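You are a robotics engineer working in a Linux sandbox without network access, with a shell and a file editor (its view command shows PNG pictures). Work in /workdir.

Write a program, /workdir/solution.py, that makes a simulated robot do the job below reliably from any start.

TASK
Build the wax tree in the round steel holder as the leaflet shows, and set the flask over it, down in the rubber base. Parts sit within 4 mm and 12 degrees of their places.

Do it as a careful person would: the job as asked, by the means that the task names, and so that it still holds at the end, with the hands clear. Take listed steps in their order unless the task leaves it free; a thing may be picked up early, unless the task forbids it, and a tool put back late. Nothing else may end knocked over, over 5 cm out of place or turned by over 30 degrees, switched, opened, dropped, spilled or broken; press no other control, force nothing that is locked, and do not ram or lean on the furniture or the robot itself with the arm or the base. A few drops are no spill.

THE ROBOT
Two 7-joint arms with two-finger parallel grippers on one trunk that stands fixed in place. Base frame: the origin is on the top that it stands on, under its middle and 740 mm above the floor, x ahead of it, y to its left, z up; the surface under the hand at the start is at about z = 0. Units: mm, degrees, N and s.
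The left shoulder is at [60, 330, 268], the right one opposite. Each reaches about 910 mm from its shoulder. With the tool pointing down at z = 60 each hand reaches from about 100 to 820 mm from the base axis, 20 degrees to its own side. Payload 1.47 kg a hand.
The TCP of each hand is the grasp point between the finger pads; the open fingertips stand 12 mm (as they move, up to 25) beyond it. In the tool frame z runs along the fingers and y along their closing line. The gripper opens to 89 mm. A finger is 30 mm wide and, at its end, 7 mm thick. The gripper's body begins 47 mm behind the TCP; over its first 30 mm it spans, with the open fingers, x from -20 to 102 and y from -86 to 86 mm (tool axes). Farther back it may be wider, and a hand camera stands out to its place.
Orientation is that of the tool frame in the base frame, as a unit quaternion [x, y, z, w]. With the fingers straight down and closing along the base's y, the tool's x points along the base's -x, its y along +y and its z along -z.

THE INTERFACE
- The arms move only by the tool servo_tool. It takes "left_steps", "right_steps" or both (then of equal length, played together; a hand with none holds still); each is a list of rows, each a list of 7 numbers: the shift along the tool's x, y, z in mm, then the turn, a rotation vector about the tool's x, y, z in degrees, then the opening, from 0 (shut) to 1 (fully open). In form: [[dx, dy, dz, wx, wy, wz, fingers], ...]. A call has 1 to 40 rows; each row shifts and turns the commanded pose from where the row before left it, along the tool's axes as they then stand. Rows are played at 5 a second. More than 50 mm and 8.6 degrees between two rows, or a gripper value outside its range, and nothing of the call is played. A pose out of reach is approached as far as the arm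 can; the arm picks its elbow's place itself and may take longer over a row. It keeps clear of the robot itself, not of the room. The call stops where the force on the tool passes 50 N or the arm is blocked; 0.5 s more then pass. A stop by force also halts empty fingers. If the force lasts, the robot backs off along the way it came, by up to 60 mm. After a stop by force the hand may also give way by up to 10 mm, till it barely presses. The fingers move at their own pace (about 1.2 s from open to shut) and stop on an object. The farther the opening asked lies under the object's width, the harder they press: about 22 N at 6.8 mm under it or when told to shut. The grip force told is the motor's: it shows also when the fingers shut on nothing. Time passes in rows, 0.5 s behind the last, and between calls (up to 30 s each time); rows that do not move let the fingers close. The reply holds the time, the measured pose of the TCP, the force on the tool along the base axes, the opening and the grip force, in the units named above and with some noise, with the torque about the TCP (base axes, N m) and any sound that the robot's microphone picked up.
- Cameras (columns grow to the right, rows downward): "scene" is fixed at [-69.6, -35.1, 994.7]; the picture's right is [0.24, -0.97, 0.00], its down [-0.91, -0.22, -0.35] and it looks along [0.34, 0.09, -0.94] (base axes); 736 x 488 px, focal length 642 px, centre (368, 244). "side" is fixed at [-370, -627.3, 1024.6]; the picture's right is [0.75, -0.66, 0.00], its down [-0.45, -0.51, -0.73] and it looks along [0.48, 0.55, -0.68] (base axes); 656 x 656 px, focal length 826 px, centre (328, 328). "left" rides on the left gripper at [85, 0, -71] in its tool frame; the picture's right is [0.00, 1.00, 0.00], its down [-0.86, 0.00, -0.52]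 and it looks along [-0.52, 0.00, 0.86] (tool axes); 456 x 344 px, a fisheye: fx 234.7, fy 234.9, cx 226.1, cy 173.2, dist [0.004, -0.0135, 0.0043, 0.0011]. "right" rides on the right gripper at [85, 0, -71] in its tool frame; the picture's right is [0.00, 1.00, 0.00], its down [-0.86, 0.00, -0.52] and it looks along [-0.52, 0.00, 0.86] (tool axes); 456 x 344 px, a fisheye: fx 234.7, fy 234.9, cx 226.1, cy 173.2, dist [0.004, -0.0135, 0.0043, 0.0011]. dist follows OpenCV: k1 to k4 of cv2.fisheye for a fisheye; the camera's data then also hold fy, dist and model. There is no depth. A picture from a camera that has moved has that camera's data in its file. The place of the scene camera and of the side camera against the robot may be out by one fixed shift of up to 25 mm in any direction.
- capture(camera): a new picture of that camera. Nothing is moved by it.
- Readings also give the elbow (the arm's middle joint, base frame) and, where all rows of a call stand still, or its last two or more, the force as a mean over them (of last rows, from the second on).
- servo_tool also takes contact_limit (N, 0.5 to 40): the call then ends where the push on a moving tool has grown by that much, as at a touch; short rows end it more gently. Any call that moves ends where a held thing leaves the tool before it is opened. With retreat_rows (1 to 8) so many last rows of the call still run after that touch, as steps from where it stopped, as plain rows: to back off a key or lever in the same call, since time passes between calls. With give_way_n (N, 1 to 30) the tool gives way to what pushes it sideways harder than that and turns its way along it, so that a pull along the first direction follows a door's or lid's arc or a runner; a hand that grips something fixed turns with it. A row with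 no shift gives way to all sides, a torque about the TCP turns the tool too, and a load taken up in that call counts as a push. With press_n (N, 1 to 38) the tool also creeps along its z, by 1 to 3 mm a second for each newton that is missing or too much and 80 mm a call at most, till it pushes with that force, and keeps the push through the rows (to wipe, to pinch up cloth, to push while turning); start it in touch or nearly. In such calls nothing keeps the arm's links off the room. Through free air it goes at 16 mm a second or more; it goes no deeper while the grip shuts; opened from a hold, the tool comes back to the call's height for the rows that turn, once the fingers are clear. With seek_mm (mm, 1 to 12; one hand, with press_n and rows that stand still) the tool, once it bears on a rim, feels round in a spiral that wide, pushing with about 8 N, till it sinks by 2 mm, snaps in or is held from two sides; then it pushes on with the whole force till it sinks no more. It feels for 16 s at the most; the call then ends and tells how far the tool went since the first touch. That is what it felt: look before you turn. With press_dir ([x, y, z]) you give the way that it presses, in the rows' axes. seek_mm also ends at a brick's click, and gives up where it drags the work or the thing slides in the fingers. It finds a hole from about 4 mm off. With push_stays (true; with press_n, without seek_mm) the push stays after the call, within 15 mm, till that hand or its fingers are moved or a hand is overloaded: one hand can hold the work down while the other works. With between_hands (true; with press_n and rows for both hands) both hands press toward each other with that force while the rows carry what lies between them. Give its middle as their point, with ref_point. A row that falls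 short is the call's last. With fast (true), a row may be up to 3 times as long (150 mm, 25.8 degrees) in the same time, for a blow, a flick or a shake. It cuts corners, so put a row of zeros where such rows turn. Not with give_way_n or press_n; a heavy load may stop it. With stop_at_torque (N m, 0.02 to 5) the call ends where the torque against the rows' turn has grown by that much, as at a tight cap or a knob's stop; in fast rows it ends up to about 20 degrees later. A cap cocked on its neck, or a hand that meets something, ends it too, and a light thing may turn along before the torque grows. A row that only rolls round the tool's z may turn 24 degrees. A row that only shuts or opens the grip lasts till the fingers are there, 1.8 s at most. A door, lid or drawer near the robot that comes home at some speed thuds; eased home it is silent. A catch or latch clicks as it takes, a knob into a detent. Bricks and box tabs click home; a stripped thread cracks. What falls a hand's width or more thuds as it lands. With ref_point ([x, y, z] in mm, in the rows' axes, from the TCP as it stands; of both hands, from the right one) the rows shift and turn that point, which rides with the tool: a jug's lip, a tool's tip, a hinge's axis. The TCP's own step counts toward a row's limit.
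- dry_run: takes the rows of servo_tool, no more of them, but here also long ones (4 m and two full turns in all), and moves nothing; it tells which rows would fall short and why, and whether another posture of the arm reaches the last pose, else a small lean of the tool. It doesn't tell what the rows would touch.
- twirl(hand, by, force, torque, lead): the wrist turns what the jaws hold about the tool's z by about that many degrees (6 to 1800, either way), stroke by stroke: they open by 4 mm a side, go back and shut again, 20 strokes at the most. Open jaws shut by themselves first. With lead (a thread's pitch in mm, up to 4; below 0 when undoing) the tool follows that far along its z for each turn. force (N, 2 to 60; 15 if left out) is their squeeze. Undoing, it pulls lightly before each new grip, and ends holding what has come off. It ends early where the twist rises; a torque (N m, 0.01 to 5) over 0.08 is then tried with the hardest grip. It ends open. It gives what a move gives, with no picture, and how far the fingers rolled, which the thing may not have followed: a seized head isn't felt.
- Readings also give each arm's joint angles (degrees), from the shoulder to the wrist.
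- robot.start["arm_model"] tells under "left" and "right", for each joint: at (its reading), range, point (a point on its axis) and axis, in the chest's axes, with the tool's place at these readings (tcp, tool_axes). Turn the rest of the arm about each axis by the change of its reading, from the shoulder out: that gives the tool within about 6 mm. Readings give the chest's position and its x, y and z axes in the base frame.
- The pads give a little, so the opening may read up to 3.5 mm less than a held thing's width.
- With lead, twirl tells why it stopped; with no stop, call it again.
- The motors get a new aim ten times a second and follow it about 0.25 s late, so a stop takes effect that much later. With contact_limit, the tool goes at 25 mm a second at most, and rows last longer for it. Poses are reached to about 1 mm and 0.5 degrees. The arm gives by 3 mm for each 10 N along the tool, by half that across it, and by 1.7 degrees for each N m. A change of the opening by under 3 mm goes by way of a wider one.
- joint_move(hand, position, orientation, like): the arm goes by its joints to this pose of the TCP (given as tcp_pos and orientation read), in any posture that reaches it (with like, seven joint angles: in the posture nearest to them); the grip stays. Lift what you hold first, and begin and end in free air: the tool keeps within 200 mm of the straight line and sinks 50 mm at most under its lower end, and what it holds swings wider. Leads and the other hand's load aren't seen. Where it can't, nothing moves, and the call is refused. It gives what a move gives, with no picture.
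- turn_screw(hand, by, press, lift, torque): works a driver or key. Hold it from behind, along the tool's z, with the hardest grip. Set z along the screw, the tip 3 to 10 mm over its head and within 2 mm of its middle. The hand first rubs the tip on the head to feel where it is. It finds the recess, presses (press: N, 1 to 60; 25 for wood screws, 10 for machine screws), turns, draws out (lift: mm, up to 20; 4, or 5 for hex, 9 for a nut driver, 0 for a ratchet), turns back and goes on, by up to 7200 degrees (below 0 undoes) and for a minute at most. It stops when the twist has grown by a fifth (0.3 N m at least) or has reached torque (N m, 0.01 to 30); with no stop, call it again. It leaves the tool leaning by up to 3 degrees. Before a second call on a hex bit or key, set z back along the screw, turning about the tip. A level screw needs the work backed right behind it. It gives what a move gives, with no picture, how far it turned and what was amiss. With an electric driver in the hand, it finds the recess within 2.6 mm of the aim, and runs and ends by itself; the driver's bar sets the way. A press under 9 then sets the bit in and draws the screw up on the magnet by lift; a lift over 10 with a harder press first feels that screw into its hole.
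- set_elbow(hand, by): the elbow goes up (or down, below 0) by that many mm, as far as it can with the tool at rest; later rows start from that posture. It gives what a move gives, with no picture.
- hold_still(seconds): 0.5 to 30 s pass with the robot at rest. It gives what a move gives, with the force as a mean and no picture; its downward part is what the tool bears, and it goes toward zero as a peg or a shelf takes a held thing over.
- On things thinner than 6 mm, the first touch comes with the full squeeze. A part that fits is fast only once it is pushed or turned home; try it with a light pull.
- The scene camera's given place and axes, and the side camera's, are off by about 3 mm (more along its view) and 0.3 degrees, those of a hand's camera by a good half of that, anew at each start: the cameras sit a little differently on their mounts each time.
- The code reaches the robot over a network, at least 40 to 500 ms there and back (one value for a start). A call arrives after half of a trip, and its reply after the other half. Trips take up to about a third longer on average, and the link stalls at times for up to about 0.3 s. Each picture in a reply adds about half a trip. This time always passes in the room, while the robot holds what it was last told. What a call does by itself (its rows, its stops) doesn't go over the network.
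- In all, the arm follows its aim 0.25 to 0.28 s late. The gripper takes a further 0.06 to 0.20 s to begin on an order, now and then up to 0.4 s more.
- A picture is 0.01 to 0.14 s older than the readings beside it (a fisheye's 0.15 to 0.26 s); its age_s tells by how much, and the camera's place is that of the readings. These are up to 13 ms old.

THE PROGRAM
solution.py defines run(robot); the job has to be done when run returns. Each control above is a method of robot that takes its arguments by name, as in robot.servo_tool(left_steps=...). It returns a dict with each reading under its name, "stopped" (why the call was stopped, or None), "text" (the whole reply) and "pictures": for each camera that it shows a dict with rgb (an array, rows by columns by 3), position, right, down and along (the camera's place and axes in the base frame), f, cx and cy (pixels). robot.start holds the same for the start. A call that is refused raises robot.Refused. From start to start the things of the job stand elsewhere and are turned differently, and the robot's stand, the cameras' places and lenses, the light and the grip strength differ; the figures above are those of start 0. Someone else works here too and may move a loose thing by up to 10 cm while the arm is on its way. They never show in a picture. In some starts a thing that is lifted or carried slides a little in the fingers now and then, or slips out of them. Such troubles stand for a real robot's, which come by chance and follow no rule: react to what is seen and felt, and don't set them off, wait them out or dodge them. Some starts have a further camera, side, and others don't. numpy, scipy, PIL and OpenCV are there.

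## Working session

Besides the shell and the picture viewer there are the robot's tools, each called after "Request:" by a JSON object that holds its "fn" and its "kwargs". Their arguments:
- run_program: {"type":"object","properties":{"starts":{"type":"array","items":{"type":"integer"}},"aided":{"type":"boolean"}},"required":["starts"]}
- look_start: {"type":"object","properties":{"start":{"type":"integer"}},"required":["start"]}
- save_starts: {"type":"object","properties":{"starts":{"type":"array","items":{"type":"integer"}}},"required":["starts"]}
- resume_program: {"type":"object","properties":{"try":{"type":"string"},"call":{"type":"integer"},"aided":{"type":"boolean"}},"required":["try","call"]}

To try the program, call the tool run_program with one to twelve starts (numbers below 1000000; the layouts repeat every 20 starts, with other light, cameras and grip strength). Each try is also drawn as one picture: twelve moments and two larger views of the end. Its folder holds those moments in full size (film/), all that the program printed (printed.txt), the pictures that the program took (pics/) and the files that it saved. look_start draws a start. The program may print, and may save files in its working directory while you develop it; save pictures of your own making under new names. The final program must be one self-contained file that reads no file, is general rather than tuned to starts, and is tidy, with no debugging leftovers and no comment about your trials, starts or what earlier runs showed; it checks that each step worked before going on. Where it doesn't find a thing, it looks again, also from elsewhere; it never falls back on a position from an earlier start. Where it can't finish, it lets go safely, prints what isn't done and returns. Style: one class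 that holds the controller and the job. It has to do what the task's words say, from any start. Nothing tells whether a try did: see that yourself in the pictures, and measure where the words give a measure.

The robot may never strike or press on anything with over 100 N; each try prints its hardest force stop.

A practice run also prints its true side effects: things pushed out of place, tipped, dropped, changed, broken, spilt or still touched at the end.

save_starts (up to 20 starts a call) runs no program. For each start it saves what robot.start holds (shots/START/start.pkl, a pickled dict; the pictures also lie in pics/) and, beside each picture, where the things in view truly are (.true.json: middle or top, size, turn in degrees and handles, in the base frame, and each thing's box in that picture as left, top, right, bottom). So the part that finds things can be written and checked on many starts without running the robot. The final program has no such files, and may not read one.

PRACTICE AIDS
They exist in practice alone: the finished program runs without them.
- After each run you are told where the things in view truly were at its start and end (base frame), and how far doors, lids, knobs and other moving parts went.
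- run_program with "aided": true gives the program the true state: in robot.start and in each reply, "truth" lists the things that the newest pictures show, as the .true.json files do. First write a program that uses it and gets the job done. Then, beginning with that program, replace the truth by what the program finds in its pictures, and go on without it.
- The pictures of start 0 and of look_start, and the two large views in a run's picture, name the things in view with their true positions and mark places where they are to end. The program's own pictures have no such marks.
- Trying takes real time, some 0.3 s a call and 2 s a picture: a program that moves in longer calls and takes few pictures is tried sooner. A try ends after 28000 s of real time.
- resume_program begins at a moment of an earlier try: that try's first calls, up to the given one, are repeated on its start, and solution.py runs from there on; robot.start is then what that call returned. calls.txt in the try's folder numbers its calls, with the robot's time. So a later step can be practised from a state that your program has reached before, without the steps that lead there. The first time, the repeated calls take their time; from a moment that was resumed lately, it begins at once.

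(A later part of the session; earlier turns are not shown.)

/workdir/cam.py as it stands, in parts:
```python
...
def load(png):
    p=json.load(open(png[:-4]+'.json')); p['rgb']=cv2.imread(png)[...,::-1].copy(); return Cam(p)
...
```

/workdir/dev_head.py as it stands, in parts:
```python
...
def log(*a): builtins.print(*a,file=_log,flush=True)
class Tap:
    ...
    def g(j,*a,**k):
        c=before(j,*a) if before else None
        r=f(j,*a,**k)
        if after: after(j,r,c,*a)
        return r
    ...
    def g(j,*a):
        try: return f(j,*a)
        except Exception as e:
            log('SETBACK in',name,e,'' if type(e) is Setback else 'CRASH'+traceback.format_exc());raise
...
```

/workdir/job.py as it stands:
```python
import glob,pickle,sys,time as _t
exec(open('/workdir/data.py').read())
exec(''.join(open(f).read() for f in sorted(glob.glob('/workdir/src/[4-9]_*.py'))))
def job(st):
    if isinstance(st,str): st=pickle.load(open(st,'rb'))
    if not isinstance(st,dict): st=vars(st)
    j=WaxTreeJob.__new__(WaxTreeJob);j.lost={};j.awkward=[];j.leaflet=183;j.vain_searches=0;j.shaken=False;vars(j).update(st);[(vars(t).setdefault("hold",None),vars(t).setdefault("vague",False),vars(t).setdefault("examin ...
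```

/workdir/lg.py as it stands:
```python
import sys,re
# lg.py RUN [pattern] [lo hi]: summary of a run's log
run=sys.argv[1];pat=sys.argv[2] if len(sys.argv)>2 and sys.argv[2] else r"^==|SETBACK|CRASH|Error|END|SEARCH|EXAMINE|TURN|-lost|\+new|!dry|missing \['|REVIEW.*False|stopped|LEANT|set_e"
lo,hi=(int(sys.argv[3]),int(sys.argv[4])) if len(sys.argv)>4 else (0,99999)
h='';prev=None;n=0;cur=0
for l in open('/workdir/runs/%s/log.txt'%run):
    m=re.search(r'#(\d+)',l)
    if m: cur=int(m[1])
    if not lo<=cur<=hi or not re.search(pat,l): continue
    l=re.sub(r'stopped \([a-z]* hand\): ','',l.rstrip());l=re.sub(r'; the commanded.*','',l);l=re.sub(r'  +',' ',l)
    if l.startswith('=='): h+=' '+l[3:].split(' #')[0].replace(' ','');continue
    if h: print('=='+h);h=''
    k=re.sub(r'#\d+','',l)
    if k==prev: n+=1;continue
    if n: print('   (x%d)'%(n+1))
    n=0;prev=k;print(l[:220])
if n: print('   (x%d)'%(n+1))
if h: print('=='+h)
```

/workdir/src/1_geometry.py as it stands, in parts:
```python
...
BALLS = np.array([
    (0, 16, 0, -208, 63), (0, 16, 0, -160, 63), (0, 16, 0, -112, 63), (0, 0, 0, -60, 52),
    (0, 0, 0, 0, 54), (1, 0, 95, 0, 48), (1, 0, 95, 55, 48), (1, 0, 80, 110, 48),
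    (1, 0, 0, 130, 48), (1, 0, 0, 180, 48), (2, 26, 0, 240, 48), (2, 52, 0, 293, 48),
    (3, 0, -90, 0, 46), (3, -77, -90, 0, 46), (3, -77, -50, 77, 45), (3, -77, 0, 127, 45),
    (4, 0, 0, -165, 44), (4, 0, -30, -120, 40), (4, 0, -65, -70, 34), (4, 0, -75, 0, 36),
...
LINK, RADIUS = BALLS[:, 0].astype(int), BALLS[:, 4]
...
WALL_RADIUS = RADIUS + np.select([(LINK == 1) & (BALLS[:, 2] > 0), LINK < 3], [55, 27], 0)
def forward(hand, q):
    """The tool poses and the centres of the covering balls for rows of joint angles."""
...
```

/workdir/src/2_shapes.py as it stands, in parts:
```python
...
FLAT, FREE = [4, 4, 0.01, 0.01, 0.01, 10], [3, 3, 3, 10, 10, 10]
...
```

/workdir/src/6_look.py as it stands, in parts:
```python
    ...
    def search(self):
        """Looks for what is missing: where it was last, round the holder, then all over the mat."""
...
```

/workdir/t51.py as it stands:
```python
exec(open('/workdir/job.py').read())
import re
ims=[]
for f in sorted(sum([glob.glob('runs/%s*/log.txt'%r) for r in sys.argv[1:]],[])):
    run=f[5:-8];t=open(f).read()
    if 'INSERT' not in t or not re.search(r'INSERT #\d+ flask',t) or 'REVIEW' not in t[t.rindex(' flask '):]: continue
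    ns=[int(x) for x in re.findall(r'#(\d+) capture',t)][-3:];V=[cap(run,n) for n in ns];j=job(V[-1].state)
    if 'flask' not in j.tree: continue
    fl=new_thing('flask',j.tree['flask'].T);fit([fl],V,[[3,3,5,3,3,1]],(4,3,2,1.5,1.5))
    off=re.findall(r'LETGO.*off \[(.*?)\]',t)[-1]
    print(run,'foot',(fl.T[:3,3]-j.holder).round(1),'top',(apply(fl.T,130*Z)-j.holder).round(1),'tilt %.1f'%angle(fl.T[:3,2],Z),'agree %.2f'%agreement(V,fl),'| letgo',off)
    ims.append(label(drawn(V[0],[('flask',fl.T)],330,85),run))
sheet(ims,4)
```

```bash
cd /workdir; for r in runs/035*; do echo "## $r"; python lg.py ${r#runs/} "SETBACK|CRASH|LEANT|set_e|DRAG|UNSEAT|blocked|REVIEW.*False|DEV"; cat $r/printed.txt | head -3; done; python t51.py $(ls -d runs/035* | sed 's/runs\///'); python - <<'E'
import re,glob,numpy as np
D=[]
for f in glob.glob('/workdir/runs/035*/log.txt'):
    L=open(f).read().split('\n')
    for k,l in enumerate(L):
        m=re.match(r'\s+JM (\S+) (\S+) cpu (\S+)',l)
        if m: D.append([float(x) for x in m.groups()])
D=np.array(D);ok=D[:,2]<0.15;print(len(D),ok.sum())
for lo in range(0,90,10):
    s=ok&(D[:,0]>=lo)&(D[:,0]<lo+10)
    if s.any(): print(lo,s.sum(),np.percentile(D[s,1],[0,5,50,95,99,100]).round(1))
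E
```

```text
## runs/035_start302
 #132 196s set_e l [156.2 268.9 93.9] F [ 0.7 -0.4 0.3] w 12.0 L
 #201 298s joint r [420.1 49. 202.8] F [-0.6 1. -0.5] w 22.9 [ 17 -1 18 143 -56 -13 59] !DEV like [ -1 -1 36 143 -57 -13 60]
 #202 300s joint r [225.3 24.8 142.3] F [0. 1. 0.9] w 22.9 [ 16 0 16 159 -82 -38 32] !DEV like [-14 0 47 159 -81 -38 32]
 #256 375s joint l [358.7 -52.8 259.2] F [0.7 0.4 0.4] w 50.6 [ 45 1 8 111 -1 67 -91] !DEV like [ 29 1 24 111 -1 67 -90]
 #305 442s joint r [227.1 49.6 117.3] F [ 0.4 0.4 -0.4] w 50.1 [ 44 -1 23 138 0 43 -53] !DEV like [ 61 -1 6 138 0 43 -52]
SETBACK #328 signet 2 the signet has slid in the fingers
   (x2)
SETBACK #513 signet 4 the signet has slid in the fingers
 #568 798s joint l [296.6 190.8 130.3] F [-0.5 0.4 0.5] w 49.9 [ 32 0 -2 134 1 81 5] !DEV like [ 53 1 -24 134 1 81 4]
 #896 1254s joint l [168.7 -66.3 108.2] F [ 0.8 0.2 -0.1] w 50.3 [ 28 -1 46 139 1 41 -105] !DEV like [ 10 -1 65 139 1 41 -105]
## runs/035_start303
 #207 305s joint l [410.7 2.5 238.9] F [-0.1 -0.4 0.8] w 0.0 [ 32 2 5 113 16 67 85] !DEV like [ 16 3 21 113 15 67 86] the held thing left the tool
SETBACK #207 signet 1 the left arm was stopped on its way
 #430 608s joint l [226.9 110.5 117.1] F [-0.6 -0.2 0.1] w 0.0 [ 56 0 9 138 -16 76 24] !DEV like [ 70 8 -5 129 -14 79 69] the held thing left the tool
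SETBACK #430 signet 3 the left arm was stopped on its way
 #472 679s joint r [ 456.5 -118.4 314.1] F [ 0.4 0.3 -0.2] w 22.8 [ 43 -33 -19 164 -7 -12 14] !DEV like [ 45 -33 -16 163 10 -12 1]
SETBACK #554 signet 3 the signet has slid in the fingers
SETBACK #691 signet 5 the left arm cannot reach down there
   (x3)
 #710 1041s set_e l [153.5 220.7 140.7] F [-1.3 -0.9 0.1] w 50.4 L
 !LEANT #711 ['the left forearm leant on something, up to 44 N']
 #711 1042s servo l [154.5 221.3 140.9] F [ 0.3 -0.2 -0.6] w 50.4 L stopped in row 1 (left hand): the arm was blocked (forearm on something outside)
 !LEANT #712 ['the left forearm leant on something, up to 38 N']
 #712 1043s set_e l [156. 222. 141.1] F [-0.1 -1.4 -0.3] w 50.4 L the arm was blocked (forearm on something outside)
 !LEANT #713 ['the left forearm leant on something, up to 16 N']
SETBACK #723 signet 5 there is no way to grip the signet
SETBACK #730 signet 5 the left arm cannot reach down there
   (x3)
DRAG #746 left signet[136.4 249.9 4.2] y-23 t85 s0.94 [ 20. -34.6 0. ] tilt 50
 !LEANT #763 ['the left forearm leant on something, up to 23 N']
 #763 1131s servo l [156.8 203.7 137.1] F [ 0.1 0.2 -0.1] w 49.4 L stopped in row 2 (left hand): the arm was blocked
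 !LEANT #764 ['the left forearm leant on something, up to 42 N']
 #764 1132s set_e l [157.9 204.7 137.4] F [-0.1 -0.2 0.3] w 49.4 L the arm was blocked (forearm on something outside)
 !LEANT #765 ['the left forearm leant on something, up to 32 N']
 #799 1195s joint l [404. -0.7 246.6] F [ 0.6 -2.1 -0.7] w 22.7 [ 28 -1 10 116 15 64 86] !DEV like [ 2 -1 36 116 16 64 86]
 #1045 1529s joint l [329.2 -43. 186.8] F [-0.3 0. 0.3] w 8.9 [ 3 1 51 124 -1 55 -17] !DEV like [-27 1 81 124 -2 55 -16]
 #1081 1584s joint r [121.2 13.8 582. ] F [1. 0. 0.6] w 8.7 [ 88 -52 2 125 -24 56 153] !DEV like [ 57 -56 15 126 8 52 129]
SETBACK #1129 heart there is no way to grip the heart
DRAG #1130 right heart[453.6 -25. 9.5] y-156 t73 s0.92L [ 6.9 -39.4 0. ] tilt 0
 #1248 1918s joint l [332.6 -65.9 206.2] F [ 1. -0.1 1. ] w 6.1 [ 55 1 0 121 2 54 -22] !DEV like [ 15 1 40 121 1 54 -22]
## runs/035_start304
 !LEANT #362 ['the left forearm leant on something, up to 79 N']
 #362 557s joint l [358.1 42.7 736.3] F [ 0.1 -0.7 -0.3] w 50.1 [ 16 -42 9 121 113 42 11] !DEV like [ 5 -54 17 130 130 35 32] the arm was blocked (forearm on something outside)
SETBACK #362 signet 2 the left arm was stopped on its way
 !LEANT #416 ['the left upper arm leant on something, up to 108 N']
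 #416 660s joint l [170. 197. 99.6] F [ 0.7 0.6 -0.4] w 22.7 [ 78 -25 26 172 -30 69 104] !DEV like [ 96 -21 30 171 -38 66 150] the arm was blocked (upper arm on something outside)
SETBACK #416 signet 3 the left arm was stopped on its way
 #510 836s joint r [ 433.8 -207.9 246. ] F [ 0.3 0.5 -0.2] w 49.6 [-11 3 14 113 24 90 -35] !DEV like [-27 3 30 113 24 90 -34]
 #523 856s joint r [ 258.4 -215.9 610.3] F [0.6 0.1 1.1] w 23.0 [-114 76 167 126 -13 67 -95] !DEV like [-88 81 169 124 -37 78 -76]
 #710 1151s joint l [225. -68.7 143.7] F [ 0.1 -0.3 0.3] w 88.3 [ 46 2 17 128 10 54 58] !DEV like [ 67 2 -3 129 11 54 57]
 #1009 1562s joint l [225.6 -67.5 190.9] F [ 0. 0.1 -0.3] w 89.0 [ 41 -2 22 124 11 62 56] !DEV like [ 25 -2 38 124 11 62 56]
## runs/035_start306
 #112 167s joint l [293.2 51.5 91.8] F [-0.3 -0.2 0.8] w 50.1 [ -3 1 30 149 62 55 -144] !DEV like [ -31 1 58 149 61 54 -144]
 #122 180s joint l [401.3 -21.3 241.5] F [-0.6 0.3 -0.6] w 22.6 [ 1 -2 32 122 39 59 -45] !DEV like [ 17 -2 17 122 38 59 -45]
SETBACK #330 signet 2 the signet slipped out
 #352 511s joint r [194.8 100.8 144.6] F [-0.5 0.3 -0.6] w 88.8 [ 6 0 70 133 -14 43 -109] !DEV like [ -10 0 85 133 -13 43 -110]
 #381 569s joint l [379.2 1.1 241.4] F [0.5 0.2 0.2] w 22.9 [ 28 -2 11 118 18 66 84] !DEV like [ 10 -3 28 118 19 66 83]
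 #449 656s joint r [328.5 168.3 252.1] F [-0.3 0.1 -0.3] w 22.8 [ 92 -1 -31 129 17 19 30] !DEV like [ 73 -1 -11 128 19 19 29]
 #576 876s joint r [365.1 164.2 258.7] F [0.4 0. 0.3] w 22.8 [ 44 1 13 124 17 22 84] !DEV like [ 69 1 -12 124 18 22 84]
 #651 997s joint r [204.2 -3.6 197.9] F [ 0.2 -0.1 0. ] w 3.0 [ 60 0 15 121 -13 84 -24] !DEV like [ 78 0 -4 121 -13 84 -24]
 #687 1049s joint r [372. 162.3 254.5] F [ 0. 0.1 -0.3] w 22.7 [ 45 2 12 124 14 21 86] !DEV like [ 70 2 -13 124 16 21 85]
SETBACK #724 signet 5 the signet did not go in
SETBACK #992 band 4 the left arm was stopped on its way
 #1099 1608s joint l [379.4 -51.7 343. ] F [ 0.4 -0.3 -0.2] w 0.0 [ 36 -6 11 108 8 67 104] !DEV like [ 26 -7 27 119 1 73 62] the held thing left the tool
SETBACK #1099 band 5 the left arm was stopped on its way
SETBACK #1150 band 5 there is no way to grip the band
DRAG #1151 right band[ 286.9 -209.3 12.4] y170 t65 s0.93L [ 6.9 39.4 0. ] tilt 0
## runs/035_start311
 #156 241s joint l [289.7 12.2 94.6] F [ 0.6 -0.9 0.6] w 49.5 [ 44 -2 10 143 1 38 -89] !DEV like [ 66 -2 -12 144 0 38 -88]
 #249 362s joint l [311.3 -7. 146. ] F [0.6 0.4 0.7] w 11.0 [ 41 -1 13 132 -1 52 -89] !DEV like [ 76 -1 -22 132 -2 52 -88]
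 #326 469s joint r [386.4 -16.6 266.3] F [ 0. 0. -0.3] w 10.6 [ 51 -3 -14 114 16 72 29] !DEV like [ 35 -2 1 114 17 73 29]
 #458 686s joint l [205.2 -96.2 190.9] F [ 0.5 -0.2 0.9] w 22.8 [ 43 -1 28 125 1 57 18] !DEV like [ 62 -1 9 125 1 57 18]
 #499 753s joint l [234. 105.2 103.6] F [ 0. 0.3 -0.6] w 22.9 [ 30 -1 7 142 22 70 23] !DEV like [ 60 -1 -23 142 21 70 24]
SETBACK #581 signet 5 the signet slipped out
 #599 917s joint r [391. -98.6 145.5] F [ 0.2 -0.5 0. ] w 88.7 [ 49 -1 -11 131 -8 58 -34] !DEV like [ 70 -1 -32 131 -8 58 -34]
 #940 1381s set_e l [ 40. 199.7 103.6] F [0.3 0.8 0. ] w 29.4 L
 #947 1391s set_e l [ 43.1 210.4 99.6] F [-0.7 0. -0.5] w 23.9 L
 #966 1430s joint r [399.4 -89.3 107.3] F [ 1. -0.1 -0.1] w 50.5 [ 41 1 -5 138 0 41 97] !DEV like [ 75 1 -39 138 1 41 96]
## runs/035_start313
 #102 156s joint l [342.5 17. 128. ] F [ 0.4 -0.4 0.9] w 89.0 [ 37 2 15 133 -13 50 -62] !DEV like [ 16 2 36 133 -14 50 -62]
SETBACK #146 rubber base there is no room to grip the signet
 #252 461s joint l [201.2 62. 195.1] F [-0.4 -0.3 -0.4] w 49.5 [ 25 1 0 139 -134 -60 47] !DEV like [ 50 1 -25 138 -134 -61 46]
 #363 621s joint l [315.9 -33.6 217.6] F [ 0.5 0. -0.3] w 23.1 [ 35 2 19 115 0 71 155] !DEV like [ 54 2 0 115 1 71 155]
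 #379 644s joint l [320.1 93. 233.3] F [-0.9 0.6 0. ] w 49.6 [ 56 -2 -20 117 9 90 76] !DEV like [ 39 -2 -3 117 10 90 75]
 #712 1178s set_e l [ 76.6 221.2 103.8] F [ 0.1 -0.2 0.4] w 11.8 L
 #995 1572s joint l [285.4 -10.4 191.8] F [-0.6 0. -0.4] w 88.8 [ 58 -2 0 124 -3 68 -16] !DEV like [ 41 -2 17 124 -3 68 -16]
 #999 1580s joint l [441.8 135.3 184.7] F [-1.1 -0.4 0.2] w 50.1 [ 43 -1 -15 125 -2 61 -79] !DEV like [ 27 -1 0 125 -1 61 -79]
 #1000 1582s joint l [506.4 350.6 180.6] F [ 0. -0.8 0.1] w 50.1 [ 27 -1 -29 126 -1 55 -142] !DEV like [ -4 -1 1 126 0 55 -142]
## runs/035_start315
SETBACK #238 signet 1 the signet did not go in
   (x2)
 #299 479s joint l [166.7 147.8 98.6] F [ 0.7 0.2 -0.1] w 23.0 [ 65 0 7 144 -12 79 -9] !DEV like [108 1 -35 144 -12 79 -9]
 #329 524s joint l [313. -3.4 150.1] F [-0.8 0.7 -0.2] w 10.8 [ 14 0 50 132 -29 57 -62] !DEV like [ -7 1 71 132 -30 57 -62]
 #358 571s joint l [465.7 320.7 340.2] F [-0.5 0.8 -0.3] w 22.9 [-35 -2 22 101 22 98 69] !DEV like [-18 -2 6 102 21 98 70]
 #441 694s joint l [168.7 149. 99.4] F [-0.3 0.3 -0.5] w 22.8 [ 62 1 10 144 -12 80 -10] !DEV like [ 97 1 -25 144 -12 80 -10]
 #473 742s joint r [305.5 12.7 125.9] F [-0.7 -0.5 0.5] w 49.5 [ 35 1 17 133 8 48 69] !DEV like [ 51 1 1 134 8 48 68]
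 #487 764s joint r [ 249.3 -252. 687.5] F [ 0.6 -0.2 -0.4] w 10.8 [ 32 -44 -39 115 75 109 16] !DEV like [ 48 -55 -41 116 65 95 21]
SETBACK #499 signet 3 the signet has slid in the fingers
   (x2)
 #540 868s joint l [482.7 86.5 218.8] F [ 0.3 -0.2 -0.2] w 50.2 [ 29 3 -4 115 11 61 22] !DEV like [ 46 3 -20 115 12 61 21]
SETBACK #754 signet 5 the signet has slid in the fingers
 #881 1427s joint r [397.3 -1.5 265.4] F [-0.2 -0.9 -0.1] w 49.9 [ 19 1 18 110 16 73 -65] !DEV like [ 36 1 2 110 16 73 -65]
## runs/035_start317
SETBACK #116 rubber base the signet has moved
 #138 235s joint r [313.4 -85.8 133.8] F [0.5 0.6 0.4] w 50.1 [ 10 1 -2 152 -107 -41 41] !DEV like [ 29 2 -21 152 -107 -41 40]
 #162 268s joint r [455.1 63.7 499.9] F [ 0.2 0.3 -0.2] w 22.5 [ 22 -2 17 85 15 69 146] !DEV like [ -2 -2 41 85 16 70 146]
SETBACK #190 rubber base the right arm was stopped on its way
 #284 465s set_e l [275.7 148.8 118.1] F [-0.5 0.6 -0.7] w 16.0 L
 #289 474s set_e l [276.6 149.2 117.9] F [ 0.4 -0.5 -0.1] w 10.9 L
SETBACK #293 signet 1 the signet has turned in the fingers
 #330 561s joint l [341.5 -30.1 218.7] F [-0.1 0.1 0.4] w 22.9 [ 37 2 19 116 -10 68 149] !DEV like [ 53 2 3 116 -9 68 149]
 #343 581s joint l [348.1 115.5 223.3] F [-0.1 0.1 -0.8] w 49.9 [ 52 -2 -15 118 -1 86 69] !DEV like [ 37 -2 0 118 0 86 69]
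SETBACK #465 signet 3 the left arm cannot reach down there
 #500 848s joint r [ -12.4 -415. 994.8] F [-0.3 1.3 0.1] w 22.9 [-32 -54 -29 88 105 66 114] !DEV like [ 31 -72 -3 94 17 16 144]
SETBACK #545 signet 3 the signet has slid in the fingers
SETBACK #580 signet 4 the right arm refused a move
 !LEANT #596 ['the left forearm leant on something, up to 19 N']
 #596 1012s servo l [175.8 286.5 73. ] F [-0.3 0.6 0. ] w 22.8 L stopped in row 6 (left hand): the arm was blocked (forearm on something outside)
 #597 1013s set_e l [175.7 286.7 72.9] F [ 0.2 -0.7 1.2] w 22.8 L
 #610 1033s joint l [411.8 7.2 249. ] F [ 0.4 0.6 -0.4] w 0.2 [ 27 -1 10 116 14 64 85] !DEV like [ 10 -1 27 116 15 64 85] the held thing left the tool
SETBACK #610 signet 4 the left arm was stopped on its way
SETBACK #774 signet 4 the signet has turned in the fingers
SETBACK #799 signet 4 there is no way to grip the signet
DRAG #800 left signet[ 102.6 -118. 11.3] y35 t95 s0.92L [37.6 13.7 0. ] tilt 50
 #1230 2128s joint l [329.5 -41.7 187.1] F [-0.7 -0.1 0.6] w 8.7 [ 50 0 4 124 0 56 -18] !DEV like [ 82 1 -28 123 0 56 -18]
SETBACK #1271 band 5 the right arm was stopped on its way
 #1297 2231s joint r [401.5 0.7 189.4] F [-0.5 0.5 0.2] w 89.2 [ 10 0 35 125 -2 49 35] !DEV like [ 28 0 17 125 -2 49 35]
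SETBACK #1333 band 5 there is no way to grip the band
DRAG #1334 left band[484.4 74.6 12.5] y106 t67 s0.93L [ -6.9 -39.4 0. ] tilt 0
 #1484 2592s joint l [390.5 -6.7 250.9] F [ 0.2 -0.5 -0.7] w 5.8 [ 24 1 19 111 8 70 106] !DEV like [ 40 1 2 112 8 70 105]
035_start302 foot [-1.4 -2.   8. ] top [ -0.8  -0.7 138. ] tilt 0.6 agree 0.70 | letgo  0.1 -2.8 -0.1
035_start303 foot [0.8 1.  7.8] top [  1.3   2.3 137.7] tilt 0.6 agree 0.65 | letgo -0.1  0.9  0.6
035_start304 foot [-0.5 -2.3  8. ] top [ -0.6  -1.1 138. ] tilt 0.6 agree 0.67 | letgo 0.1 0.1 0.4
035_start306 foot [-1.4 -2.   7.8] top [ -1.1  -0.4 137.8] tilt 0.7 agree 0.64 | letgo -2.3 -1.   0.3
035_start311 foot [ 1.2 -0.8  8.1] top [  0.4   0.4 138.1] tilt 0.7 agree 0.68 | letgo  0.4 -0.3  0.2
035_start313 foot [-0.  -1.   7.9] top [ -0.    0.8 137.8] tilt 0.8 agree 0.66 | letgo  0.2 -0.2  0.3
035_start315 foot [-0.3  0.9  7.9] top [  0.2   2.3 137.8] tilt 0.7 agree 0.66 | letgo 0.7 1.1 0.9
035_start317 foot [-1.7 -0.8  8. ] top [ -0.9   0.5 137.9] tilt 0.7 agree 0.69 | letgo -0.1 -0.7  0.3
2741 1741
0 156 [0.7 0.9 1.3 2.1 2.5 2.6]
10 78 [1.  1.  1.2 1.9 2.  2. ]
20 140 [1.2 1.2 1.5 2.2 2.4 2.5]
30 239 [1.3 1.4 1.6 2.4 2.6 2.8]
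40 610 [1.5 1.6 1.8 2.5 2.7 3.4]
50 199 [1.7 1.8 1.9 2.6 2.8 2.9]
60 120 [1.9 2.  2.1 2.9 3.  3.4]
70 181 [2.1 2.1 2.3 3.  3.3 3.6]
80 17 [2.3 2.3 2.4 2.5 2.6 2.6]
```

```bash
cd /workdir; cat > t85.py <<'E'
exec(open('/workdir/job.py').read())
import re,os
np.set_printoptions(precision=0,suppress=True,linewidth=220)
HIT=[];FREE=[]
for f in sorted(glob.glob('runs/0[123]*/log.txt')):
    L=open(f).read();m=re.search(r'holder\[\s*(\S+)\s+(\S+)',L)
    if not m: continue
    hy=float(m[2]);hx=float(m[1])
    for l in L.split('\n'):
        m=re.search(r'#(\d+) \d+s joint l .* w \S+ \[([-\d ]+)\]',l)
        if m:
            q=np.array(m[2].split(),float)
            if 'blocked' in l and 'body' not in l: HIT.append((f[5:-8],m[1],hx,hy,q,re.search(r'blocked( \(.*?\))?',l)[0]))
            elif 'stopped' not in l and 'blocked' not in l: FREE.append((hy,q))
pickle.dump((HIT,FREE),open('walls.pkl','wb'))
for run,n,hx,hy,q,t in HIT:
    C=forward('left',q)[1][0];g=hy+553-C[:,1]-WALL_RADIUS;k=[k for k in np.argsort(g) if LINK[k]][:3]
    print(run,n,round(hx),round(hy),q,t[8:18],[(int(i),round(g[i]),round(C[i,1]-hy)) for i in k],C[k[0]])
Q=np.array([q for h,q in FREE]);H=np.array([h for h,q in FREE]);C=forward('left',Q)[1];Yr=C[:,:,1]-H[:,None]
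for k in range(5,20): print(k,BALLS[k],553-WALL_RADIUS[k],np.sort(Yr[:,k])[::-1][[0,1,2,5,10,30,100]])
E
python t85.py; python lg.py 035_start304 . 355 364;  python lg.py 035_start304 . 408 420
```

```text
017_start14 460 337 -70 [ 26. -31.  -1. 136.  20.  54.  20.] (forearm o [(12, -22, 529), (13, -14, 521), (11, 31, 447)] [  3. 459. 545.]
019_start8 808 337 30 [129. -65. -15. 173. -12.  81.  16.] (upper arm [(11, -3, 481), (10, 21, 457), (7, 22, 428)] [224. 511. 437.]
019_start8 813 337 30 [126. -64. -17. 170. -12.  82.  17.]  [(11, -8, 486), (10, 17, 461), (7, 23, 427)] [214. 516. 441.]
023_start18 309 337 -70 [102. -28.   4. 172. -42.  66. -32.]  [(7, -17, 467), (11, -12, 490), (10, -10, 488)] [ -8. 397. 365.]
023_start18 330 337 -70 [102. -25.   3. 170. -39.  68. -32.]  [(7, -12, 462), (10, 2, 476), (11, 2, 476)] [ -9. 392. 368.]
023_start18 332 337 -70 [108. -28.   4. 172. -42.  66. -34.]  [(7, -24, 474), (11, -10, 488), (10, -8, 486)] [ -0. 404. 365.]
023_start18 334 337 -70 [109. -27.   4. 172. -42.  66. -35.] (upper arm [(7, -23, 473), (11, -5, 483), (6, -4, 454)] [  1. 403. 366.]
023_start18 336 337 -70 [105. -28.   2. 169. -38.  69. -34.] (upper arm [(7, -20, 470), (11, -11, 489), (10, -9, 487)] [ -4. 401. 365.]
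023_start3 375 337 -70 [ 25. -38.  16. 153.  -7.  38.  76.] (forearm o [(12, -9, 516), (13, 21, 486), (10, 30, 448)] [-19. 446. 545.]
023_start3 424 337 -70 [ 30. -36.  16. 156. -14.  35.  84.] (forearm o [(12, -11, 518), (10, 24, 454), (13, 24, 483)] [ -0. 448. 549.]
023_start3 473 337 -70 [ 50. -29.  10. 155. -36.  53. 127.] (forearm o [(12, -8, 515), (10, 9, 469), (11, 9, 469)] [ 67. 445. 557.]
023_start5 246 237 -70 [ 62. -31.  32. 167. -12.  76. -27.] (upper arm [(11, -9, 487), (10, -8, 486), (9, -4, 482)] [-17. 417. 542.]
027_start17 523 337 -70 [ -42.   33.   84.  153.  -34.   92. -158.]  [(12, -21, 528), (11, 7, 471), (10, 8, 470)] [266. 458. 462.]
027_start17 525 337 -70 [ -43.   32.   85.  152.  -33.   91. -155.] (forearm o [(12, -21, 528), (11, 7, 471), (10, 9, 469)] [262. 458. 467.]
027_start17 527 337 -70 [ -43.   31.   86.  152.  -32.   91. -154.]  [(12, -17, 524), (11, 11, 467), (10, 12, 466)] [260. 454. 471.]
027_start17 529 337 -70 [ -44.   31.   87.  152.  -32.   91. -153.] (forearm o [(12, -19, 526), (11, 9, 469), (10, 10, 468)] [259. 456. 471.]
027_start17 531 337 -70 [ -45.   30.   88.  152.  -31.   90. -152.]  [(12, -18, 525), (11, 10, 468), (10, 11, 467)] [255. 455. 476.]
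027_start18 613 337 -70 [  28.  -61.   44.  158. -122.    8.  -64.] (forearm o [(12, -15, 522), (11, -2, 480), (10, 0, 478)] [-110.  452.  498.]
027_start18 615 337 -70 [  23.  -61.   32.  147. -100.   13.  -51.] (forearm o [(12, -20, 527), (13, 7, 500), (11, 12, 466)] [-116.  457.  491.]
030_start203 413 337 -70 [ 30. -37.  16. 156. -15.  35.  86.] (forearm o [(12, -13, 520), (13, 21, 486), (10, 22, 456)] [ -5. 450. 547.]
035_start304 362 237 -70 [ 16. -42.   9. 121. 113.  42.  11.] (forearm o [(12, -11, 518), (13, -9, 516), (11, 42, 436)] [-59. 448. 530.]
035_start304 416 237 -70 [ 78. -25.  26. 172. -30.  69. 104.] (upper arm [(10, 2, 476), (11, 3, 475), (9, 4, 474)] [ 32. 406. 495.]
5 [ 1.  0. 95.  0. 48.] 450.0 [486. 486. 482. 480. 468. 428. 402.]
6 [ 1.  0. 95. 55. 48.] 450.0 [472. 470. 458. 453. 445. 422. 387.]
7 [  1.   0.  80. 110.  48.] 450.0 [448. 444. 443. 439. 433. 422. 399.]
8 [  1.   0.   0. 130.  48.] 478.0 [465. 462. 461. 458. 456. 454. 444.]
9 [  1.   0.   0. 180.  48.] 478.0 [490. 487. 484. 480. 477. 475. 462.]
10 [  2.  26.   0. 240.  48.] 478.0 [497. 493. 490. 484. 481. 477. 463.]
11 [  2.  52.   0. 293.  48.] 478.0 [501. 496. 495. 488. 484. 477. 461.]
12 [  3.   0. -90.   0.  46.] 507.0 [511. 510. 510. 508. 507. 504. 498.]
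13 [  3. -77. -90.   0.  46.] 507.0 [506. 506. 505. 503. 501. 495. 492.]
14 [  3. -77. -50.  77.  45.] 508.0 [467. 466. 465. 463. 458. 450. 448.]
15 [  3. -77.   0. 127.  45.] 508.0 [425. 423. 422. 418. 411. 401. 396.]
16 [   4.    0.    0. -165.   44.] 509.0 [433. 429. 427. 424. 412. 404. 395.]
17 [   4.    0.  -30. -120.   40.] 513.0 [462. 459. 458. 455. 441. 433. 420.]
18 [  4.   0. -65. -70.  34.] 519.0 [497. 495. 493. 489. 481. 472. 460.]
19 [  4.   0. -75.   0.  36.] 517.0 [513. 513. 513. 510. 508. 499. 488.]
 #355 544s servo l [162.3 133.9 104.1] F [ 1. -0.3 -0.6] w 28.9 L
 #356 545s servo l [162.2 133.8 103.8] F [-0.5 0. 0.6] w 50.1 L
 #358 capture left
PICK #358 left signet[143.3 143.6 33.3] y-120 t0 s0.95 tilt 0 cost 131 hold 0 seat
 JM 27 4.7 cpu 3.3
 #359 551s joint l [315. 95.2 256.8] F [0.1 0.3 0.1] w 50.1 [ 23 -13 5 127 23 84 -1]
 JM 27 1.6 cpu 0.0
 #360 552s joint l [424.4 176.8 440.4] F [ 0.3 0. -0.1] w 50.1 [ 1 -12 1 100 33 100 -15]
 JM 48 1.8 cpu 0.0
 #361 554s joint l [391.8 33.5 639.4] F [0.2 0. 0.8] w 50.1 [ 3 -33 9 115 81 68 9]
 JM 32 2.5 cpu 0.0
 !LEANT #362 ['the left forearm leant on something, up to 79 N']
 #362 557s joint l [358.1 42.7 736.3] F [ 0.1 -0.7 -0.3] w 50.1 [ 16 -42 9 121 113 42 11] !DEV like [ 5 -54 17 130 130 35 32] the arm was blocked (forearm on something outside)
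SETBACK #362 signet 2 the left arm was stopped on its way
PICK #363 right signet[143.3 143.6 33.3] y-120 t0 s0.95 tilt 0 cost 161 hold 0 seat
 JM 28 2.8 cpu 1.4
 #364 561s joint r [377.9 -13. 227.6] F [-0.3 -0.2 0.7] w 50.1 [ 18 4 24 111 5 75 11]
 JM 35 1.4 cpu 0.0
 #408 642s servo l [221.8 246.1 85.2] F [0.6 1. 0.3] w 29.1 L
 #409 644s servo l [222. 244.1 49.2] F [ 0.3 -0.7 0. ] w 29.1 L4
 #410 645s servo l [222.2 242.9 49.1] F [0.8 0.6 0. ] w 29.1 L
 #411 647s servo l [223.7 242.7 30.4] F [-0.2 0.6 0.5] w 29.1 L3
 #412 649s servo l [223.8 242.7 30.5] F [ 0.1 -0.3 -0.7] w 22.7 L
 #413 651s servo l [221.3 241.8 86.7] F [ 0.4 0.1 -0.2] w 22.7 L
 got w 22.7 (23.2) signet[221.7 243.3 4.2] y79 t85 s0.98
 JM 74 5.4 cpu 3.2
 #414 656s joint l [180.9 202.9 125.1] F [-0.3 -0.6 0.2] w 22.7 [ 54 -27 27 163 -16 74 78]
 JM 12 1.1 cpu 0.0
 #415 657s joint l [185.8 288.8 115.7] F [ 0. -0.4 0.2] w 22.7 [ 60 -14 30 169 -27 83 72]
 JM 32 2.4 cpu 0.0
 !LEANT #416 ['the left upper arm leant on something, up to 108 N']
 #416 660s joint l [170. 197. 99.6] F [ 0.7 0.6 -0.4] w 22.7 [ 78 -25 26 172 -30 69 104] !DEV like [ 96 -21 30 171 -38 66 150] the arm was blocked (upper arm on something outside)
SETBACK #416 signet 3 the left arm was stopped on its way
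 JM 45 2.8 cpu 1.1
 #418 664s joint l [117.9 144.7 94.9] F [-0.6 0.1 -0.9] w 22.7 [ 93 -21 33 172 -37 66 149]
 INSERT #418 rack left yaw 90 lean 55
 #420 capture left
 GAUGE #420 1 signet agree 0.63 dfoot [-0.3 -0.4 -0.5] drot [ 2.7 -2. -0.5]
 RACKSHIFT [-0.3 -0.8 0. ]
```

```bash
cd /workdir; cat > t86.py <<'E'
exec(open('/workdir/job.py').read())
np.set_printoptions(precision=0,suppress=True,linewidth=220)
HIT,FREE=pickle.load(open('walls.pkl','rb'))
Q=np.array([q for h,q in FREE]);H=np.array([h for h,q in FREE]);C=forward('left',Q)[1];Yr=C[:,:,1]-H[:,None]
seen=set()
for k in (7,9,10,11):
  print(k)
  for i in np.argsort(-Yr[:,k])[:9]:
    if i not in seen: print(round(H[i]),Q[i],Yr[i,5:14],C[i,k]);seen.add(i)
print()
for run,n,hx,hy,q,t in HIT:
    if 'fore' not in t and 'start17' not in run: c=forward('left',q)[1][0];print(run,round(hy),q,c[5:14,1]-hy,c[10],t)
E
python t86.py
```

```text
7
-70 [106. -14. -61. 149. -16.  94. 170.] [426. 439. 448. 430. 442. 438. 432. 493. 457.] [-10. 378. 375.]
-70 [ 155.   38. -119.  151.    0.  104.  135.] [486. 472. 444. 366. 353. 321. 291. 356. 304.] [-35. 374. 355.]
-70 [ 93. -21.  33. 172. -37.  66. 149.] [405. 425. 443. 446. 464. 466. 466. 416. 362.] [-18. 374. 371.]
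-70 [ 155.   44. -114.  150.   -1.  104.  132.] [486. 470. 440. 362. 347. 311. 277. 335. 277.] [-43. 370. 347.]
-70 [102. -12. -43. 159.  10.  13. -42.] [420. 431. 439. 426. 437. 427. 416. 460. 406.] [-13. 369. 376.]
-70 [102. -12. -43. 159.  10.  13. -42.] [420. 431. 439. 426. 437. 427. 416. 460. 405.] [-13. 369. 376.]
-70 [101. -12. -43. 159.  11.  13. -42.] [418. 429. 438. 426. 437. 427. 416. 462. 408.] [-14. 368. 376.]
-70 [115.  -2. -71. 119. -10.  77.  92.] [440. 442. 437. 404. 406. 390. 373. 438. 414.] [-11. 367. 378.]
-70 [101. -12. -43. 159.  10.  13. -42.] [418. 429. 437. 426. 436. 427. 416. 462. 408.] [-14. 368. 376.]
9
-70 [ 63. -34.  31. 169. -11.  77. -28.] [357. 384. 418. 465. 490. 497. 501. 501. 443.] [ 14. 420. 417.]
-70 [-53.  37. 134. 143. -39.  68.  88.] [343. 369. 405. 462. 487. 493. 495. 499. 467.] [125. 417. 412.]
-70 [ -34.   57.  118.  129.  -33.  136. -161.] [321. 347. 385. 461. 484. 490. 492. 481. 466.] [185. 414. 366.]
-70 [-45.  40. 120. 129.   9.  19. -38.] [333. 358. 393. 459. 482. 486. 487. 497. 482.] [142. 412. 406.]
-70 [ 73. -28.   9. 167. -12.  75. -20.] [372. 397. 426. 458. 481. 485. 486. 499. 441.] [ 35. 411. 427.]
-70 [ 78. -27.   3. 168. -14.  75. -17.] [380. 405. 432. 458. 480. 484. 484. 498. 439.] [ 43. 410. 428.]
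-70 [ 78. -27.   2. 168. -14.  75. -18.] [380. 405. 432. 458. 480. 484. 484. 500. 441.] [ 43. 410. 428.]
-70 [ 64. -29.  18. 175. -75.  29. -63.] [358. 382. 413. 457. 478. 482. 482. 497. 432.] [ 22. 408. 425.]
-70 [ 80. -26.   2. 171. -39.  69. -33.] [383. 407. 433. 456. 478. 480. 480. 492. 430.] [ 46. 408. 430.]
10
-20 [ 94. -39.  13. 171.   2.  74. -13.] [357. 391. 425. 432. 463. 482. 496. 473. 425.] [ 63. 461. 470.]
11
30 [126. -64. -12. 173.  -9.  80.  14.] [356. 396. 427. 395. 431. 462. 489. 443. 414.] [210. 519. 442.]
30 [124. -61.  -8. 173.  -6.  78.   4.] [353. 393. 424. 394. 431. 462. 488. 443. 413.] [195. 518. 455.]
30 [124. -61.  -8. 173.  -6.  78.   4.] [353. 393. 424. 394. 431. 462. 488. 443. 413.] [195. 518. 455.]

019_start8 30 [129. -65. -15. 173. -12.  81.  16.] [360. 399. 428. 392. 427. 457. 481. 434. 404.] [195. 487. 392.] blocked (upper arm on something outside)
019_start8 30 [126. -64. -17. 170. -12.  82.  17.] [356. 396. 427. 395. 431. 461. 486. 445. 416.] [187. 491. 396.] blocked
023_start18 -70 [102. -28.   4. 172. -42.  66. -32.] [420. 445. 467. 460. 483. 488. 490. 466. 406.] [ 77. 418. 492.] blocked
023_start18 -70 [102. -25.   3. 170. -39.  68. -32.] [420. 442. 462. 454. 474. 476. 476. 452. 391.] [ 75. 406. 496.] blocked
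023_start18 -70 [108. -28.   4. 172. -42.  66. -34.] [429. 454. 474. 458. 480. 486. 488. 455. 397.] [ 86. 416. 492.] blocked
023_start18 -70 [109. -27.   4. 172. -42.  66. -35.] [431. 454. 473. 456. 477. 482. 483. 448. 390.] [ 86. 412. 494.] blocked (upper arm on something outside)
023_start18 -70 [105. -28.   2. 169. -38.  69. -34.] [424. 449. 470. 459. 482. 487. 489. 463. 405.] [ 82. 417. 492.] blocked (upper arm on something outside)
023_start5 -70 [ 62. -31.  32. 167. -12.  76. -27.] [355. 380. 412. 459. 482. 486. 487. 486. 427.] [ -1. 416. 485.] blocked (upper arm on something outside)
035_start304 -70 [ 78. -25.  26. 172. -30.  69. 104.] [380. 403. 429. 454. 474. 476. 475. 456. 393.] [ 32. 406. 495.] blocked (upper arm on something outside)
```

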